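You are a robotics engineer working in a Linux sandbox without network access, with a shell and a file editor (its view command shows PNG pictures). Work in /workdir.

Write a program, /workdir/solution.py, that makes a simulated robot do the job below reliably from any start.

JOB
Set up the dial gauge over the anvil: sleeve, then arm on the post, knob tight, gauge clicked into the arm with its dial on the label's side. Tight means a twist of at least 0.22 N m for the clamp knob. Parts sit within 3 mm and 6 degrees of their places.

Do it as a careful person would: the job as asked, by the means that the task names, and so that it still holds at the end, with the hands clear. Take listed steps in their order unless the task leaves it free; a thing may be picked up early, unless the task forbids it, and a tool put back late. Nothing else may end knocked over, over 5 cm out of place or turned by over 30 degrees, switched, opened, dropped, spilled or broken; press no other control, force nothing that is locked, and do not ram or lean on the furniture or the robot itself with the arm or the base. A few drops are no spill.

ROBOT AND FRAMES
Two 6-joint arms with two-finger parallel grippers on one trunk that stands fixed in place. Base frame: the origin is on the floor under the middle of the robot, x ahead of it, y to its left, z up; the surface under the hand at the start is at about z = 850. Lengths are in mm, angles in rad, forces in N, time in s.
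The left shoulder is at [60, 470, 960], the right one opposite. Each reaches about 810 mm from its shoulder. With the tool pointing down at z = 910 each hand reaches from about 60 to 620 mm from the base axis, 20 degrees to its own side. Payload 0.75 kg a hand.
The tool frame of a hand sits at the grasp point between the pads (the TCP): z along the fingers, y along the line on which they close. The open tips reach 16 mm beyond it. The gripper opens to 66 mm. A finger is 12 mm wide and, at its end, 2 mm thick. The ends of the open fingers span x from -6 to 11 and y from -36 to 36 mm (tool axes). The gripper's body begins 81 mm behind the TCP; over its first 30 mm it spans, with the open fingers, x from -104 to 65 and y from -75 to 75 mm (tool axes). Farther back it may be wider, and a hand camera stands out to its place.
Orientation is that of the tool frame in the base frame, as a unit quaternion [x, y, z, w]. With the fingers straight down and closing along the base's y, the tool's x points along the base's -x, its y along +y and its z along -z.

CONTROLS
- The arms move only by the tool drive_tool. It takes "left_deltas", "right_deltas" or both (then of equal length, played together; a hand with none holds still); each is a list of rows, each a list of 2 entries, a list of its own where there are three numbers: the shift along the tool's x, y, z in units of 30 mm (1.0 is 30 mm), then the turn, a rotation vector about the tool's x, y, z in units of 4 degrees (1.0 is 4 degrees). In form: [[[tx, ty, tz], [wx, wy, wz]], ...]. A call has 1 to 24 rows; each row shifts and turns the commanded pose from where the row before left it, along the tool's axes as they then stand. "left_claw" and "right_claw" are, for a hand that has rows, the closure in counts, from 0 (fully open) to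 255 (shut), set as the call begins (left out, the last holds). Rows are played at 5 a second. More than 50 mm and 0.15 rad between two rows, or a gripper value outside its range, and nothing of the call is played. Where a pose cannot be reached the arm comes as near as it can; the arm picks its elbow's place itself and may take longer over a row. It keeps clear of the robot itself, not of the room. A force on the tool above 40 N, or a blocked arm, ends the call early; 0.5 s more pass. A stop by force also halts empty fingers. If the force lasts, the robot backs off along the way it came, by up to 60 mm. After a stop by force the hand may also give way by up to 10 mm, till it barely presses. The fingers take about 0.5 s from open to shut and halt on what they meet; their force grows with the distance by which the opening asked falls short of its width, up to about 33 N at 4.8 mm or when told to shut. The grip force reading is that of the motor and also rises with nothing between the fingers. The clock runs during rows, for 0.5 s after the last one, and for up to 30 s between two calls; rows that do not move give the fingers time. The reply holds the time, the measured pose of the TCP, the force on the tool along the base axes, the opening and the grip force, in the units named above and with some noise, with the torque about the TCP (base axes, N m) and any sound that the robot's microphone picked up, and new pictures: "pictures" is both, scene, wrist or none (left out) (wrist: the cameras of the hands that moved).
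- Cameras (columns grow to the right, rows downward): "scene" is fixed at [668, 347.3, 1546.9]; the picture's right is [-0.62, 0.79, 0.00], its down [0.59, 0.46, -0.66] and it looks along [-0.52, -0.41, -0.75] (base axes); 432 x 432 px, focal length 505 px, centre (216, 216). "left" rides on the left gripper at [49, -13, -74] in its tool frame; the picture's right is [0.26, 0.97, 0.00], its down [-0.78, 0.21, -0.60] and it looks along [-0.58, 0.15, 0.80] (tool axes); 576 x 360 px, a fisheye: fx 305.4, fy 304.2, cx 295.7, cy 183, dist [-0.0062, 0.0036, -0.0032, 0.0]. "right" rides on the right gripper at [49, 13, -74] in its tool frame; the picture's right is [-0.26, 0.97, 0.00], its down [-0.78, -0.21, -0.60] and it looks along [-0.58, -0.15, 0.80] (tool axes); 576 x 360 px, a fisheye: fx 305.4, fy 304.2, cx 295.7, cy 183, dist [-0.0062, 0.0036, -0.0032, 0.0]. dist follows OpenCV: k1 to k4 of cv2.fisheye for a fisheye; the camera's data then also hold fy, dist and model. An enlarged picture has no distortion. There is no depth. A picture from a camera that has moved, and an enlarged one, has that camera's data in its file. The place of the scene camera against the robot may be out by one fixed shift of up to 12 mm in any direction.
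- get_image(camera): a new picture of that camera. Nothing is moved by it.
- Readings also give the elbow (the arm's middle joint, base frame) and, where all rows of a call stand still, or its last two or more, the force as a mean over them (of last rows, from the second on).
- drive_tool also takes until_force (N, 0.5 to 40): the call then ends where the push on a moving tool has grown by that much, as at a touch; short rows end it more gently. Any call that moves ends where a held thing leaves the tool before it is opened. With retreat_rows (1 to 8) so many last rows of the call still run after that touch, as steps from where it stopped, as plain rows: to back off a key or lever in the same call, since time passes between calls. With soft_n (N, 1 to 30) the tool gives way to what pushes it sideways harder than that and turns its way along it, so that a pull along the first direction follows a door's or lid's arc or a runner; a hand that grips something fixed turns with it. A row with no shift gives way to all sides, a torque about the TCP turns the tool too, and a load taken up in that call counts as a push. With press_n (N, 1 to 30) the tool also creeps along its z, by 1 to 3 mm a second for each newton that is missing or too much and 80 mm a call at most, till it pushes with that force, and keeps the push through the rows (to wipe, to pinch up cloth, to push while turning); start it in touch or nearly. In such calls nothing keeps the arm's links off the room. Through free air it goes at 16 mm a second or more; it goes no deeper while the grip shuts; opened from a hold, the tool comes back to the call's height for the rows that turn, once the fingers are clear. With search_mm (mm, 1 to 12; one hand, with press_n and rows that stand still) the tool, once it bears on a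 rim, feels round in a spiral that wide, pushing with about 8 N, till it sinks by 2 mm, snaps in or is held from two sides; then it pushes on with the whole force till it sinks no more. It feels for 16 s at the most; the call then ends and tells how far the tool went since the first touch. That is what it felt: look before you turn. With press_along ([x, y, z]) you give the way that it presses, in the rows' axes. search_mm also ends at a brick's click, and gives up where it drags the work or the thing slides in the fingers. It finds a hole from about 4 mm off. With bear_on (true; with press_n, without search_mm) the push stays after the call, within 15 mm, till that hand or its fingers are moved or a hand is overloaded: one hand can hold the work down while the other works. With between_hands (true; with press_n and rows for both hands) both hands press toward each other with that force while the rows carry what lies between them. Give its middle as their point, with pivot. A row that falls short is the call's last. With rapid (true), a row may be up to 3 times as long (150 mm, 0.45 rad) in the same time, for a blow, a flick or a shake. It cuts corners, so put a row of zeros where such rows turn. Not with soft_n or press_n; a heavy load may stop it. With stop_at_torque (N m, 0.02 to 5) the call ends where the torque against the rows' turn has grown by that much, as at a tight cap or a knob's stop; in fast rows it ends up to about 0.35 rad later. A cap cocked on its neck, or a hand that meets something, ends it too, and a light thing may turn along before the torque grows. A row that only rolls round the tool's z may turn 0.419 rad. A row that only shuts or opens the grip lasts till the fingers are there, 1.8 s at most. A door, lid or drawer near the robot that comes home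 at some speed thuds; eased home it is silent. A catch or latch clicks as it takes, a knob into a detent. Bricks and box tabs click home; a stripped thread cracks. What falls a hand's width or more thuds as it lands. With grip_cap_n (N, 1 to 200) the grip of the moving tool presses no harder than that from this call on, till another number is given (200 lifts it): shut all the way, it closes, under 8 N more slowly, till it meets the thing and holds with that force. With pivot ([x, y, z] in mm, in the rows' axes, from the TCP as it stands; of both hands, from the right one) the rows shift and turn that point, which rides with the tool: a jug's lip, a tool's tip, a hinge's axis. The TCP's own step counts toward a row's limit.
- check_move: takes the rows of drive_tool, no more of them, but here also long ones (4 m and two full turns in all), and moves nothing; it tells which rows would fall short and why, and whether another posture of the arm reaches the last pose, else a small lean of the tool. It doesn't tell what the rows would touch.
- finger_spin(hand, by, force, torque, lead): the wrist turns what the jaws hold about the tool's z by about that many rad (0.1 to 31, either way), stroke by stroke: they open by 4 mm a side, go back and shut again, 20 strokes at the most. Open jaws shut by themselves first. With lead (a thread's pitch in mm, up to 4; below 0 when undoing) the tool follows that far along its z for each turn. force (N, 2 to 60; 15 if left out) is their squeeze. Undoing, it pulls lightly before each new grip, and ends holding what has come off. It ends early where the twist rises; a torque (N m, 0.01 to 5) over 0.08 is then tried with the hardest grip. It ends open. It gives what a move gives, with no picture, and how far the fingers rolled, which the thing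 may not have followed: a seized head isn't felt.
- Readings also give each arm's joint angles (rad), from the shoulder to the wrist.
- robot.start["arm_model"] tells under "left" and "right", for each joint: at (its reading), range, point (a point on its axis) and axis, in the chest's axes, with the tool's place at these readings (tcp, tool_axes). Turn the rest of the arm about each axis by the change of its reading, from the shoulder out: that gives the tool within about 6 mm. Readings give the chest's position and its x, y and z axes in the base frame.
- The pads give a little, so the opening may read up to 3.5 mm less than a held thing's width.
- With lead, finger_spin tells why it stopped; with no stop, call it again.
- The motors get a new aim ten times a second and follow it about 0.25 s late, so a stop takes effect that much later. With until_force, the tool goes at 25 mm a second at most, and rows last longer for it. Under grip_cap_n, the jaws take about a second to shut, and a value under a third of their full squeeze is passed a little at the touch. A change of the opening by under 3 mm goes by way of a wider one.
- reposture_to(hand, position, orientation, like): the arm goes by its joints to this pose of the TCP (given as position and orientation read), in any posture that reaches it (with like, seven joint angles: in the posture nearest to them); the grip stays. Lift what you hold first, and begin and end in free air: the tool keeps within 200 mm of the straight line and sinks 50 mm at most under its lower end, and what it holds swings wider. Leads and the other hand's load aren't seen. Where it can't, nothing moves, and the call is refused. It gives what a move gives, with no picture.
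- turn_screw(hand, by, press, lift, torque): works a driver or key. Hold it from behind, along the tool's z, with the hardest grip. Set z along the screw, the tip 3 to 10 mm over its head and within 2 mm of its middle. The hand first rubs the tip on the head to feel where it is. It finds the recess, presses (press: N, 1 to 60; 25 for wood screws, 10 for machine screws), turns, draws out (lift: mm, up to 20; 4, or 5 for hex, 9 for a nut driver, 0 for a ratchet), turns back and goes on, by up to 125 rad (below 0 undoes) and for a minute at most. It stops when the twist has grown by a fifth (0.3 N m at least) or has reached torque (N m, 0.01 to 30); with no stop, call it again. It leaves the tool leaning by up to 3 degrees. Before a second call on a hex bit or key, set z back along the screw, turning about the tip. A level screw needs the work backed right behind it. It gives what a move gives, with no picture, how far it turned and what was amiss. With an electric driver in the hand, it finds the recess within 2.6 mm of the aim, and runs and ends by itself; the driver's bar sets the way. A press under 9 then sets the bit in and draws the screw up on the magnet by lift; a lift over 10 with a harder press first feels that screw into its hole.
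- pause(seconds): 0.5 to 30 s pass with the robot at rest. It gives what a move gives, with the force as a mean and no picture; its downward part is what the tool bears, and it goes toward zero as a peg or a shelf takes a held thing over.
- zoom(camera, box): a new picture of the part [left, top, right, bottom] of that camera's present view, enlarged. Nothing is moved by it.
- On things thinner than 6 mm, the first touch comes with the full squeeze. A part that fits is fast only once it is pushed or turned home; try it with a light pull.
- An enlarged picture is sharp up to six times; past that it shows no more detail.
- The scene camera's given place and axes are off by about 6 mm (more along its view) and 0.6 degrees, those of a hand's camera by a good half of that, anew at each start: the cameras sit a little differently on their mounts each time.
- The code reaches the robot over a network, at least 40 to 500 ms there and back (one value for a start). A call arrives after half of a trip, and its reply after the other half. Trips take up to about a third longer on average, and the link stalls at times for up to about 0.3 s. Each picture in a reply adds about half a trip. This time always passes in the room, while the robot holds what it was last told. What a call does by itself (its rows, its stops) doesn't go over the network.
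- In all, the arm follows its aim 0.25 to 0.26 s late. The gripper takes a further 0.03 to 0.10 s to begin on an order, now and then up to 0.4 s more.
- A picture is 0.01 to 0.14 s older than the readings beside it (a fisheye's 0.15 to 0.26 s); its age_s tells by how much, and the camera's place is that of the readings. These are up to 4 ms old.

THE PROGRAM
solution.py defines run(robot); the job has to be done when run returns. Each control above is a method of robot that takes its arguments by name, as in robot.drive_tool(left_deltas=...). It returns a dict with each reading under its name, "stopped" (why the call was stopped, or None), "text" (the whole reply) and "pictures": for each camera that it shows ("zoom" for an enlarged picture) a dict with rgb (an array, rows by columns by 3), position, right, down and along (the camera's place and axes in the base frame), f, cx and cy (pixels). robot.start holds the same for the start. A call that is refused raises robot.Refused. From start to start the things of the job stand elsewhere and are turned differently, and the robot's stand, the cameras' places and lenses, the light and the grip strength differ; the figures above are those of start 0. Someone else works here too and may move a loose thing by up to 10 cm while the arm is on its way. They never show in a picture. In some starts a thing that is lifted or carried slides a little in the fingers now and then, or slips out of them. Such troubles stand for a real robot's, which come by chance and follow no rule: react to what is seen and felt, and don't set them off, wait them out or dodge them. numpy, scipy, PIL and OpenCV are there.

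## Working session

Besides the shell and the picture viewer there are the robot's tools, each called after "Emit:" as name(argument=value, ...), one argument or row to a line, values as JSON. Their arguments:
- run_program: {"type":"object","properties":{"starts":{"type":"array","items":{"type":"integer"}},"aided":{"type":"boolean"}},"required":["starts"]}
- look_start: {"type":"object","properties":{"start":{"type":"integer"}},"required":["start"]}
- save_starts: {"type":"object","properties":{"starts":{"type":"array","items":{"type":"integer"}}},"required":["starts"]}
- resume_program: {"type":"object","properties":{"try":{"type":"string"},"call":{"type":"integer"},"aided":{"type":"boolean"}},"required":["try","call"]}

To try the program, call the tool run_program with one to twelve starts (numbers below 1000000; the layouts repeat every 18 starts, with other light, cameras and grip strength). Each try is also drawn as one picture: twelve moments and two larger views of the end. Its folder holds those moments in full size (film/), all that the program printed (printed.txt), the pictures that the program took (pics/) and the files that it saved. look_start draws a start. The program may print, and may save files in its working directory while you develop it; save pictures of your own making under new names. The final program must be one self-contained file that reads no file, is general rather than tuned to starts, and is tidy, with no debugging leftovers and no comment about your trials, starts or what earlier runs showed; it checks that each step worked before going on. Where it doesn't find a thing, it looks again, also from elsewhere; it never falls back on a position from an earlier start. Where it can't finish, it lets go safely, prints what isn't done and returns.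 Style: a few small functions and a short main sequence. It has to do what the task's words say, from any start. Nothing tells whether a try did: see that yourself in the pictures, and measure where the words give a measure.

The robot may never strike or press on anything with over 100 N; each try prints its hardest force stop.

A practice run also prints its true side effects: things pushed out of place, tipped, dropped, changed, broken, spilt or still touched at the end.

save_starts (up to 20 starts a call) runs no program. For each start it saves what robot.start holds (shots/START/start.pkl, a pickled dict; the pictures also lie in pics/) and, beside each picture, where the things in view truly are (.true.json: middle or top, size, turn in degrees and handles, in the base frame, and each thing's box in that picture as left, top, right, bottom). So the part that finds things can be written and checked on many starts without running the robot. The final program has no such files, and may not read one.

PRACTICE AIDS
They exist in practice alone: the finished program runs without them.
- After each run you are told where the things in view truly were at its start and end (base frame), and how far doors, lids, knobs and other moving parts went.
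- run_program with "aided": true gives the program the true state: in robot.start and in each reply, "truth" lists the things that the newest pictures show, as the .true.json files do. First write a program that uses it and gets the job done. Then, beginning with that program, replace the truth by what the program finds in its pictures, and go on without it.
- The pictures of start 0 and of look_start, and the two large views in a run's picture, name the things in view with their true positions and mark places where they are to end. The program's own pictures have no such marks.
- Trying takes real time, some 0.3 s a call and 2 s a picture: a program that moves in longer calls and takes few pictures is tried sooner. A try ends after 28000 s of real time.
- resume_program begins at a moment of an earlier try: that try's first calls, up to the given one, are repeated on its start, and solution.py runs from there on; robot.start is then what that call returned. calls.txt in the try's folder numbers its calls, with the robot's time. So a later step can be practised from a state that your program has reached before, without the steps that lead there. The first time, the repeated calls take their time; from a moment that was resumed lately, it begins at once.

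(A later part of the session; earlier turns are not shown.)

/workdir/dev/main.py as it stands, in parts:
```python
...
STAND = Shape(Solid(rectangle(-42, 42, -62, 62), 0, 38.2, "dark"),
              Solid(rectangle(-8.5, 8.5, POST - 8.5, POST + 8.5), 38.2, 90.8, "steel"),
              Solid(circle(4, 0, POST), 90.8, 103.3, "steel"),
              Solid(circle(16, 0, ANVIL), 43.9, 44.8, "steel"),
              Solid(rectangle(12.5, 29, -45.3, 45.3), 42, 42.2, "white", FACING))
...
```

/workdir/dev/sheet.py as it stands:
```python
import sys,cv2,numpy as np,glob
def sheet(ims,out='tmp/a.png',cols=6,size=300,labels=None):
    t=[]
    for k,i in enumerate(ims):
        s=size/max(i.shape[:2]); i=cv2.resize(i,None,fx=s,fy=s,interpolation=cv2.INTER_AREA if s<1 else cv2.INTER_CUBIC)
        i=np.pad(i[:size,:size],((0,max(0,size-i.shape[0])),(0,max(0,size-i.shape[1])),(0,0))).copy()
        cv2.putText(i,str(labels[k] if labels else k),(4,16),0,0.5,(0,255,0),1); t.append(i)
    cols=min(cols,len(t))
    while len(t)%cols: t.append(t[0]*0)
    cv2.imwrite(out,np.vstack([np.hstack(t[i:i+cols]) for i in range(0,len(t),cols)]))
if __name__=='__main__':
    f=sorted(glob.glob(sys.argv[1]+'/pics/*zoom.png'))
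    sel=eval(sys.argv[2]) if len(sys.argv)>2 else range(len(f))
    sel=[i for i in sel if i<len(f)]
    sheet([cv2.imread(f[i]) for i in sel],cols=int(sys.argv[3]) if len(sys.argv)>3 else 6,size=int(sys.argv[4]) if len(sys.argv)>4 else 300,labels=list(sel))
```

Emit:
run_program(
  starts=[15],
  aided=true,
)

```text
start 15: the program ran to its end; ended at 404 s after 120 calls; force stops 0; side effects: none; picture: runs/011_start15/film.png
truly, at the start (base frame, mm): height sleeve middle [371.0, 63.0, 867.0], turned -141.0 degrees; gauge arm middle [348.0, 270.0, 859.0], turned -124.0 degrees; clamp knob middle [453.0, 228.0, 863.0], turned 146.0 degrees; dial gauge middle [352.0, -59.0, 860.0], turned 58.0 degrees; gauge rest middle [440.0, -20.0, 876.0], turned -90.0 degrees; gauge stand middle [455.0, 115.0, 902.0], turned -90.0 degrees; parts scale tare button middle [564.0, 245.0, 869.0], slid to -0.0 (shut 0.0, open 2.0); ink pad middle [650.0, 0.0, 858.0], turned -90.0 degrees; lot card middle [585.0, 135.0, 851.0], turned -86.0 degrees; gap gauge middle [600.0, 448.0, 882.0], turned -82.0 degrees; gauge block middle [570.0, 520.0, 884.0], turned -90.0 degrees
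truly, at the end (base frame, mm): height sleeve middle [451.0, 154.0, 907.0], turned 79.0 degrees; gauge arm middle [452.0, 120.0, 933.0], turned -88.0 degrees; clamp knob middle [451.0, 154.0, 964.0], turned 71.0 degrees; dial gauge middle [352.0, -59.0, 860.0], turned 58.0 degrees; gauge stand middle [452.0, 116.0, 902.0], turned -88.0 degrees; lot card middle [585.0, 135.0, 851.0], turned -86.0 degrees; parts scale tare button middle [564.0, 245.0, 869.0], slid to -0.0 (shut 0.0, open 2.0); gauge rest middle [440.0, -20.0, 876.0], turned -90.0 degrees; ink pad middle [650.0, 0.0, 858.0], turned -90.0 degrees; parts scale middle [650.0, 300.0, 859.0], turned -90.0 degrees; sponge middle [750.0, 130.0, 866.0]; gap gauge middle [600.0, 448.0, 882.0], turned -82.0 degrees; granite surface plate middle [600.0, 480.0, 865.0], turned -90.0 degrees; gauge block middle [570.0, 520.0, 884.0], turned -90.0 degrees; gauge block middle [597.0, 520.0, 884.0], turned -87.0 degrees; short shim middle [695.0, 464.0, 851.0], turned -93.0 degrees
truly, parts that move: parts scale tare button slides from 0 (shut) to 2 (open) mm: -0 at the start, -0 to -0 on the way, -0 at the end
```

```bash
cd /workdir; cut -c1-330 runs/011*/out.txt | tail -n +14
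```

```text
[12]    drive r 2  [ 303.4   -6.0 1030.1] err [-1.6  4.0 -9.9] F [-2.2 -5.2 -3.7] T [0.07, -0.09, -0.08] w 65.9  
[13] mount right 0.9395229490223883 [-2.4 -3.4  4.3  0.1 -0.0  0.2]
[13]   see r stand 0.78 911 [15.8 -0.8  1.4 -1.0 -3.5 -1.8] 
[14]   see r stand 0.78 898 [ 0.1 -0.0 -0.1 -0.0 -0.1 -0.1] 
[14] hand [-0.5 -7.6  6.4] [1.0 3.5 1.9]
[14] sleeve 7 0.3133823871612549 [(np.float64(0.0), 'left'), (np.float64(-2.5), 'left'), (np.float64(-2.5), 'left'), (np.float64(-4.5), 'left'), (np.float64(-4.5), 'left')]
[15]    drive r 19  [ 227.2 -385.1 1082.2] err [-2.8 -5.1  2.2] F [2.4 2.1 3.4] T [-0.14, 0.07, 0.04] w 65.9  
[16]    drive r 2  [ 226.6 -383.5 1077.7] err [-3.4 -3.5 -2.3] F [-1.2 -1.9 -0.9] T [0.05, 0.0, 0.07] w 65.9  
[17]    drive l 23  [372.5  60.7 984.4] err [  3.7  -0.3 -11.6] F [-6.8  7.7 -2.7] T [0.02, 0.11, 0.1] w 51.9  
[18]    drive l 5  [371.3  59.4 921.4] err [ 2.6 -1.7 -0.6] F [-2.9  1.8  0.9] T [0.03, -0.08, 0.08] w 51.9  
[19]   see l stand 0.46 149 [ 2.8 -1.3 -3.1 -1.0  1.2  0.5] 
[19]   see l sleeve 0.83 268 [-2.2  1.5  1.6  1.1 -0.7  0.2] 
[20]    drive l 2  [365.9  63.9 901.8] err [-0.3  1.9 -0.8] F [-0.1 -1.8  3.3] T [0.06, 0.02, 0.0] w 51.9  
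[21]    drive l 5  [365.1  65.6 898.7] err [-1.1  3.6 -3.9] F [-5.0  6.6  0.4] T [-0.01, -0.07, 0.1] w 51.9  
[22]   see l stand 0.41 149 [ 1.9 -3.6 -0.4  0.0 -1.1 -1.2] 
[22]   see l sleeve 0.76 266 [-0.4  0.6  2.8  0.0  0.7  0.0] 
[23]    drive l 1  [366.4  61.4 903.3] err [ 0.3 -1.2 -2.1] F [-4.9  6.5 -0.8] T [0.07, 0.08, 0.13] w 51.9  
[24]    drive l 5  [364.6  60.4 906.0] err [-1.5 -2.2  0.6] F [ 0.9 -0.3  2.7] T [0.11, 0.01, 0.08] w 51.9  
[25]    drive l 5  [364.3  60.7 882.1] err [-1.8 -1.9  0.7] F [ 1.2 -0.8  3.0] T [0.1, 0.01, 0.09] w 51.9  
[26]    drive l 4  [364.2  60.6 881.8] err [-1.9 -2.0  0.4] F [-1.2  1.9  4.1] T [0.1, -0.13, 0.03] w 33.1  
[27]    drive l 6  [363.8  63.1 926.7] err [-2.3  0.5  0.3] F [ 0.1 -0.3 -5.0] T [-0.06, -0.07, 0.03] w 33.1  
[28]   see l sleeve 0.59 253 [ 0.5 -0.3  0.3  0.9  0.1  0.1] 
[28]   see l stand 0.45 157 [-0.9 -0.3 -6.2 -0.9  0.9  1.3] 
[29]    drive l 24  [ 422.9  117.3 1003.3] err [-0.1  0.4 -1.9] F [-9.3  7.6 -4.4] T [-0.07, -0.08, -0.09] w 33.1  
[30]    drive l 14  [ 456.4  157.8 1002.6] err [-0.6 -0.6 -0.7] F [-6.8  6.0 -3.9] T [-0.02, -0.03, -0.12] w 33.1  
[31]    drive l 2  [ 458.1  158.5 1002.6] err [ 1.1  0.1 -0.7] F [-6.7  4.3 -3.0] T [-0.07, 0.04, -0.09] w 33.1  
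[32]   see l sleeve 0.69 253 [ 0.0 -0.1  0.1 -0.1 -0.0  0.1] 
[32]   see l stand 0.82 156 [-0.9  7.3  7.6  1.6  0.0 -0.6] 
[33]    drive l 2  [457.1 159.4 968.7] err [ 0.1  0.9 -3.5] F [ 3.4 -2.4  0.4] T [-0.04, 0.02, 0.1] w 33.1  
[34]    drive l 5  [457.0 158.8 973.5] err [0.0 0.3 1.3] F [ 1.6 -0.9  2.0] T [0.09, 0.04, 0.09] w 33.1  
[35]   see l sleeve 0.71 252 [-0.0  0.0  0.0 -0.0  0.0  0.1] 
[35]   see l stand 0.79 155 [ 0.0 -0.3 -0.6  0.1 -0.4  0.3] 
[36]    drive l 1  [456.3 159.7 971.1] err [-0.7  1.2 -1.1] F [12.8 -6.9  0.6] T [-0.05, 0.03, -0.12] w 33.1  
[37]    drive l 5  [457.4 158.6 970.8] err [ 0.4  0.1 -1.4] F [ 0.7 -0.6  2.1] T [0.11, 0.03, 0.07] w 33.1  
[38]   see l sleeve 0.73 247 [ 0.1 -0.0  0.0 -0.0 -0.1  0.1] 
[38]   see l stand 0.76 163 [ 0.4  0.3 -0.2  0.2 -1.3  0.0] 
[39]    drive l 1  [457.8 159.1 970.9] err [ 0.8  0.6 -1.3] F [ 8.9 -5.6 -2.3] T [-0.05, -0.02, -0.09] w 33.1  
[40]    drive l 5  [457.4 159.1 970.1] err [ 0.4  0.6 -2.1] F [-2.0  3.6 -0.7] T [-0.06, -0.06, 0.14] w 33.1  
[41]   see l sleeve 0.73 248 [-0.0  0.0 -0.0 -0.0  0.1  0.1] 
[41]   see l stand 0.77 165 [-1.0 -0.1 -0.2 -0.1  1.1  0.0] 
[41] lined [-0.2  0.7 54.0 -0.7 -0.3 -0.1]
[42]    drive l 3  [457.0 157.9 966.3] err [-0.0 -0.5  4.0] F [-3.5  1.6  4.7] T [0.09, 0.03, 0.06] w 33.1  
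[42] at 46 [-0.6 -0.2 50.0 -0.3  0.1 -0.1]
[43]    drive l 2  [456.9 158.7 958.0] err [-0.1  0.3  1.7] F [-1.3 -0.2  1.9] T [0.09, 0.05, 0.08] w 33.1  
[43] at 40 [ 0.2  0.2 41.7 -0.1 -0.0  0.1]
[44]    drive l 10  [456.6 159.3 923.0] err [-0.4  0.9  2.7] F [-0.3 -1.2  2.3] T [0.05, 0.04, 0.12] w 33.1  
[44] at 4 [ 0.7  0.6  6.7 -0.1 -0.0  0.1]
[45]    drive l 2  [456.8 159.2 917.5] err [-0.2  0.8  4.2] F [-0.5  0.7  6.9] T [0.06, 0.09, 0.06] w 33.1  
[45] at -3 [ 0.7  0.4  1.2 -0.1 -0.0  0.1]
[46]   see l sleeve 0.72 144 [-0.0  0.3  0.3  1.1  0.0  0.0] 
[46]   see l stand 0.68 206 [ 0.9  0.6  0.8  0.0 -1.3  0.8] 
[46] seen [-0.2  0.2  0.8  1.6 -0.6 -0.8]
[47]    drive l 4  [458.4 158.2 915.6] err [0.3 0.4 3.2] F [ 0.4 -0.1  2.0] T [0.05, 0.05, 0.05] w 52.3  
[48]    drive l 7  [459.6 157.5 963.2] err [ 1.2 -0.7  2.6] F [ 0.0  0.1 -4.3] T [-0.09, -0.03, -0.07] w 52.3  
[49]   see l stand 0.73 246 [-1.0 -0.8  0.6  0.1  0.3 -0.7] 
[49]   see l sleeve 0.88 106 [-0.7  1.9 -1.4  0.3 -0.3 -0.3] 
[49] after [ 1.4  1.3 -0.7  1.3 -1.0 -1.1]
[49] arm 11 0.02083873748779297 [(np.float64(-7.8), 'left'), (np.float64(-7.8), 'left'), (np.float64(-10.2), 'left'), (np.float64(-10.2), 'left'), (np.float64(-10.5), 'left')]
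[50]    drive l 24  [398.5 249.8 999.6] err [-2.1 -0.3  3.9] F [ 6.4 -3.8 -0.2] T [-0.01, 0.15, 0.08] w 49.5  
[51]    drive l 10  [ 361.2  290.9 1003.5] err [-1.0 -0.2  4.1] F [ 5.2 -4.5  1.7] T [-0.01, 0.08, 0.05] w 49.5  
[52]    drive l 5  [360.5 291.8 914.5] err [-1.8  0.7 -0.5] F [-1.9  1.1  1.6] T [-0.03, -0.02, 0.03] w 49.5  
[53]   see l arm 0.74 512 [ 1.3 -0.9 -1.5  0.1 -0.3  1.9] 
[54]    drive l 2  [364.7 288.8 892.9] err [ 1.0 -1.2  0.4] F [1.5 1.1 2.2] T [0.07, 0.01, -0.12] w 49.5  
[55]    drive l 5  [364.9 290.1 892.0] err [ 1.2  0.1 -0.5] F [2.0 0.3 2.8] T [0.07, 0.05, 0.02] w 49.5  
[56]   see l arm 0.71 507 [-0.2  0.2 -0.2 -0.2 -0.3  0.3] 
[57]    drive l 1  [364.6 288.9 893.2] err [ 1.1 -1.4  0.9] F [ 7.4 -2.9 -1.4] T [0.06, -0.01, -0.09] w 49.5  
[58]    drive l 5  [363.7 289.9 894.5] err [ 0.2 -0.4  2.2] F [1.1 0.2 3.6] T [0.11, 0.02, 0.02] w 49.5  
[59]    drive l 5  [362.8 289.5 868.3] err [-0.7 -0.8  0.0] F [ 0.7 -0.9  2.9] T [0.08, 0.05, 0.08] w 49.5  
[60]    drive l 4  [362.1 288.3 867.7] err [-1.4 -2.0 -0.6] F [ 2.3 -0.9  6.4] T [0.14, 0.14, -0.02] w 31.6  
[61]    drive l 6  [360.8 290.2 911.7] err [-2.7 -0.1 -1.6] F [ 0.6 -0.8 -6.2] T [-0.06, -0.06, 0.0] w 31.6  
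[62]   see l arm 0.70 474 [-0.1  0.2  0.7  0.5 -0.1 -0.3] 
[63]    drive l 12  [455.3 142.8 990.4] err [ 0.3  0.2 -4.4] F [-9.3  8.2 -4.8] T [-0.02, -0.05, -0.09] w 31.6  
[64]    drive l 2  [457.0 140.3 990.7] err [ 2.0 -2.3 -4.1] F [ 6.9 -4.6  1.6] T [0.08, 0.0, -0.11] w 31.6  
[65]   see l arm 0.71 474 [ 0.1  0.1  0.0  0.0 -0.8  0.0] 
[65]   see l stand 0.89 179 [-0.3  0.5 -0.3 -0.1  1.3 -0.5] 
[66]    drive l 3  [454.2 143.6 967.9] err [-0.9  1.1  4.1] F [-0.6 -0.9  2.4] T [0.08, 0.02, 0.11] w 31.6  
[67]    drive l 5  [454.4 143.5 966.5] err [-0.7  1.0  2.7] F [-0.9  0.3  1.2] T [0.05, 0.06, 0.11] w 31.6  
[68]   see l arm 0.74 471 [-0.1  0.2  0.1 -0.0  0.5 -0.0] 
[68]   see l stand 0.55 272 [ 0.6 -0.3  0.4 -0.4 -1.1  0.4] 
[69]    drive l 1  [455.0 142.6 967.3] err [-0.0  0.4  3.6] F [10.6 -7.3  1.3] T [0.02, 0.08, -0.08] w 31.6  
[70]    drive l 5  [453.9 142.6 964.0] err [-1.1  0.4  0.3] F [ 0.6 -0.5  1.2] T [0.08, 0.04, 0.08] w 31.6  
[71]   see l arm 0.73 470 [-0.0 -0.0 -0.1 -0.1  0.1  0.0] 
[71]   see l stand 0.53 276 [-0.4 -0.4 -0.7 -0.1 -0.0  0.1] 
[71] lined [-0.3 -0.3 21.9  0.1 -0.4 -0.2]
[72]    drive l 3  [454.8 142.3 956.0] err [-0.3  0.0  2.2] F [1.2 0.1 1.5] T [0.08, 0.08, 0.09] w 31.6  
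[72] at 11 [-0.0 -0.4 13.2 -0.3  0.0 -0.0]
[73]    drive l 2  [454.8 142.7 948.5] err [-0.3  0.4  0.7] F [ 2.4 -0.6  1.0] T [0.05, 0.1, 0.1] w 31.6  
[73] at 5 [-0.4 -0.4  5.7 -0.3 -0.1  0.1]
[74]    drive l 1  [454.7 142.3 946.7] err [-0.4  0.0 -0.1] F [-2.6  2.6  0.5] T [-0.07, 0.01, 0.03] w 31.6  
[74] at 4 [-0.0 -0.5  3.9 -0.3  0.0  0.1]
[75]    drive l 2  [455.1 142.3 944.8] err [-0.0  0.0  5.0] F [ 3.4 -0.9 11.5] T [0.26, 0.34, 0.13] w 31.6  
[75] at -3 [-0.0 -0.1  2.0 -0.2  0.0  0.1]
[76]   see l arm 0.78 436 [-0.0  0.1  0.1  0.2  0.2 -0.1] 
[76]   see l stand 0.50 304 [ 0.9 -3.6  2.0 -1.8 -0.1  0.9] 
[76] seen [-1.0  0.2  1.3 -0.3  1.9 -0.9]
[77]    drive l 4  [454.8 142.7 939.2] err [-0.0 -0.2  0.5] F [ 2.3 -0.9  2.3] T [0.03, 0.1, 0.08] w 49.5  
[78]    drive l 6  [453.9 142.8 988.5] err [-0.9  0.1  4.3] F [-0.3  0.6 -4.6] T [-0.07, -0.03, -0.04] w 49.5  
[79]   see l stand 0.79 344 [-1.2  5.5 -0.2  1.8  0.1 -1.3] 
[79]   see l arm 0.84 476 [-0.1 -0.3  1.6  1.5  0.1  1.0] 
[79] after [-0.7  0.1  2.9 -0.5  3.3  0.0]
[79] knob 7 0.40995311737060547 [(np.float64(-8.5), 'left'), (np.float64(-10.4), 'left'), (np.float64(-10.4), 'left'), (np.float64(-12.4), 'left'), (np.float64(-12.4), 'left')]
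[80]    drive l 7  [ 450.4  224.8 1002.3] err [-0.9 -1.9  3.0] F [ 8.3 -4.4  2.1] T [0.07, 0.05, 0.06] w 50.7  
[81]    drive l 5  [450.7 229.1 918.7] err [-1.3  2.7 -2.7] F [-4.2  1.2  0.2] T [0.04, -0.07, 0.1] w 50.7  
[82]   see l stand 0.81 211 [ 6.9 -2.4 -0.9  0.9 -0.4  1.6] 
[82]   see l knob 0.79 132 [ -0.1   1.0  -1.1  -0.4  -0.2 -12.1] 
[83]    drive l 3  [454.0 228.1 901.5] err [2.5 0.3 2.1] F [-8.1  3.9 -0.7] T [-0.05, -0.03, 0.09] w 50.7  
[84]    drive l 5  [454.3 225.9 902.4] err [ 2.8 -1.9  3.0] F [ 1.3 -1.6  2.7] T [0.09, 0.08, 0.06] w 50.7  
[85]   see l stand 0.93 196 [ 0.1  0.2  0.1 -0.2 -0.2  0.2] 
[85]   see l knob 0.75 123 [ 0.1 -0.2  0.1  0.0  0.1 -0.6] 
[86]    drive l 1  [450.9 227.4 897.0] err [-0.7 -0.2 -2.4] F [ 2.0 -1.1  1.9] T [0.07, 0.08, 0.07] w 50.7  
[87]    drive l 5  [452.7 228.6 899.5] err [1.1 1.0 0.1] F [ 1.4 -1.0  2.1] T [0.08, 0.02, 0.03] w 50.7  
[88]    drive l 5  [450.9 227.2 875.9] err [-0.7 -0.4  0.5] F [ 0.2 -1.0  2.9] T [0.06, 0.06, 0.07] w 50.7  
[89]    drive l 4  [450.8 227.2 875.5] err [-0.8 -0.4  0.1] F [ 1.2 -0.2  4.5] T [0.04, -0.04, 0.09] w 32.4  
[90]    drive l 6  [449.5 226.2 921.3] err [-2.1 -1.4  0.9] F [ 0.2  0.3 -4.3] T [-0.11, -0.1, -0.05] w 32.4  
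[91]   see l knob 0.75 112 [ 0.3  0.4  0.7  0.3  0.1 -0.1] 
[91]   see l stand 0.96 154 [-1.1  0.1  0.1  0.1  0.2 -0.2] 
[92]    drive l 12  [ 452.5  147.7 1013.7] err [-2.2 -2.1 -2.1] F [-3.6  3.5 -1.5] T [-0.03, 0.1, -0.11] w 32.4  
[93]    drive l 2  [ 453.2  147.3 1013.9] err [-1.5 -2.5 -1.9] F [ 2.7 -1.7  1.7] T [0.08, 0.09, 0.06] w 32.4  
[94]   see l knob 0.76 114 [-0.0  0.0 -0.0 -0.2 -0.1 -0.1] 
[94]   see l stand 0.72 293 [-4.6 -4.5  1.4 -2.9  1.6 -1.5] 
[95]    drive l 3  [457.1 153.4 990.1] err [2.3 3.7 5.3] F [ 9.0 -6.1  1.7] T [0.1, 0.06, 0.06] w 32.4  
[96]    drive l 5  [458.2 154.2 986.9] err [3.4 4.5 2.1] F [-0.8  0.7  1.2] T [0.05, -0.06, 0.13] w 32.4  
[97]   see l knob 0.79 114 [ 0.1  0.1 -0.0  0.1 -0.2 -0.2] 
[97]   see l stand 0.83 239 [ 0.0  4.2 -1.0  3.4  0.7  0.3] 
[98]    drive l 1  [454.8 150.3 986.0] err [-0.1  0.7  1.2] F [-9.0  5.7 -2.7] T [-0.06, 0.02, -0.11] w 32.4  
[99]    drive l 5  [456.2 149.7 984.9] err [1.3 0.1 0.1] F [ 2.1 -0.6  2.2] T [0.07, 0.03, 0.06] w 32.4  
[100]   see l knob 0.72 115 [-0.1 -0.0 -0.0 -0.0  0.2  0.3] 
[100]   see l stand 0.68 252 [ 0.1  0.3 -0.4 -1.3 -1.2 -0.0] 
[101]    drive l 1  [455.8 149.5 985.9] err [ 0.9 -0.2  1.0] F [ 9.1 -7.1  1.4] T [0.0, 0.03, 0.09] w 32.4  
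[102]    drive l 5  [457.2 151.0 985.8] err [2.3 1.3 0.9] F [ 0.1 -0.2  1.5] T [0.05, -0.04, 0.08] w 32.4  
[103]   see l knob 0.78 115 [ 0.0  0.0 -0.0  0.3 -0.2  0.5] 
[103]   see l stand 0.70 247 [-0.1 -0.0  0.4  0.0  0.2  0.1] 
[104]    drive l 1  [454.8 150.6 984.0] err [-0.1  0.9 -0.9] F [-6.0  3.1 -1.9] T [0.08, 0.06, 0.08] w 32.4  
[105]    drive l 5  [452.7 149.8 985.2] err [-2.2  0.1  0.2] F [-0.2 -0.2  2.6] T [0.05, 0.03, 0.05] w 32.4  
[106]   see l knob 0.78 114 [ 0.0 -0.0 -0.0 -0.2  0.0 -0.6] 
[106]   see l stand 0.69 251 [ 0.4 -0.7  0.1 -0.1 -0.0 -0.0] 
[107]    drive l 1  [454.8 149.2 986.4] err [-0.1 -0.5  1.3] F [-9.0  6.5 -2.9] T [-0.05, -0.02, -0.07] w 32.4  
[108]    drive l 5  [455.4 149.7 984.6] err [ 0.5  0.0 -0.5] F [-1.0  1.8  0.9] T [0.04, -0.01, 0.07] w 32.4  
[109]   see l knob 0.72 115 [ 0.1 -0.1 -0.2  0.1 -0.2  0.4] 
[109]   see l stand 0.72 244 [-1.5  1.5 -1.8  0.3  0.1 -0.0] 
[109] lined [-2.0  1.1 17.3  0.1  0.5  0.5]
[110]    drive l 3  [454.4 149.0 979.9] err [-0.6 -0.9 -1.7] F [ 3.4 -1.7  2.2] T [0.07, 0.05, 0.08] w 32.4  
[110] at 13 [ 0.5  0.8 11.8  0.0 -0.1  0.1]
[111]    drive l 2  [454.4 149.2 978.3] err [-0.6 -0.7 -0.3] F [ 1.1 -0.1  5.0] T [0.09, -0.1, 0.1] w 32.4  
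[111] at 10 [ 0.5  0.6 10.2  0.0 -0.1 -0.0]
[112]   see l knob 0.77 113 [ 0.2 -0.2 -0.2 -0.4 -0.4 -0.4] 
[112]   see l stand 0.72 261 [ 1.9 -2.0  1.5  0.1 -1.1  0.3] 
[112] seen [-0.6 -1.0  8.7  0.6 -0.6 -0.8] tool [ -2.2 -17.9 -98.7]
[113] [457.6 153.1 967.8] the arm has no room for the strokes fingers rolled: 1.99 | strokes: 5 | stopped: the arm has no room for the strokes
[114]   see l stand 0.96 235 [-0.6  0.2  0.1  0.2  0.6  0.1] 
[114]   see l knob 0.29 99 [-0.3  0.4 -0.8 -0.2 -0.1 -0.8] REJECTED
[114] seen [-0.6 -1.0  8.7  0.6 -0.6 -0.8]
[115] [456.8 147.9 968.1] None fingers rolled: 0.052 | strokes: 3
[116]   see l stand 0.89 266 [-4.1  0.6 -0.4 -0.1  3.6  0.7] 
[116]   see l knob 0.52 141 [-8.4  1.4 -1.9 -0.1 -0.1 -3.3] 
[116] seen [ 7.8 -2.3  6.8  0.6 -0.5 -4.1]
[117] [454.6 145.6 969.1] None fingers rolled: 0.052 | strokes: 3
[118]   see l stand 0.74 329 [-2.7 -0.5 -4.8 -0.9  1.0  0.6] 
[118]   see l knob 0.21 205 [  7.0  14.6 -37.0   0.2  -0.0  -0.9] REJECTED
[118] seen [ 7.8 -2.3  6.8  0.6 -0.5 -4.1]
[119] [454.5 145.2 982.1] None fingers rolled: 0.052 | strokes: 3
[120]   see l stand 0.45 496 [ -4.9   8.2 -45.4  -0.1   0.8   0.8] 
[120]   see l knob 0.29 272 [ -87.0   40.4 -159.8    0.1   -0.1   -0.1] REJECTED
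[120] seen [ 7.8 -2.3  6.8  0.6 -0.5 -4.1]
```

```bash
cd /workdir
cat > dev/ovs.py <<'E'
import sys,glob,cv2; sys.path.insert(0,'/workdir/dev')
from sheet import sheet
f=sorted(glob.glob(glob.glob('/workdir/runs/'+sys.argv[1]+'*')[0]+'/ov/*.jpg')); n=[int(x.split('/')[-1][:-4]) for x in f]
sel=eval(sys.argv[2]) if len(sys.argv)>2 else n
k=[i for i,x in enumerate(n) if x in sel]
sheet([cv2.imread(f[i]) for i in k],out='/workdir/tmp/a.png',cols=int(sys.argv[3]) if len(sys.argv)>3 else 4,size=int(sys.argv[4]) if len(sys.argv)>4 else 450,labels=[n[i] for i in k])
E
python3 dev/ovs.py 011 '[19,28,32,41,46,49,71,76,94,109,112,114]'
```

```text
(no output)
```

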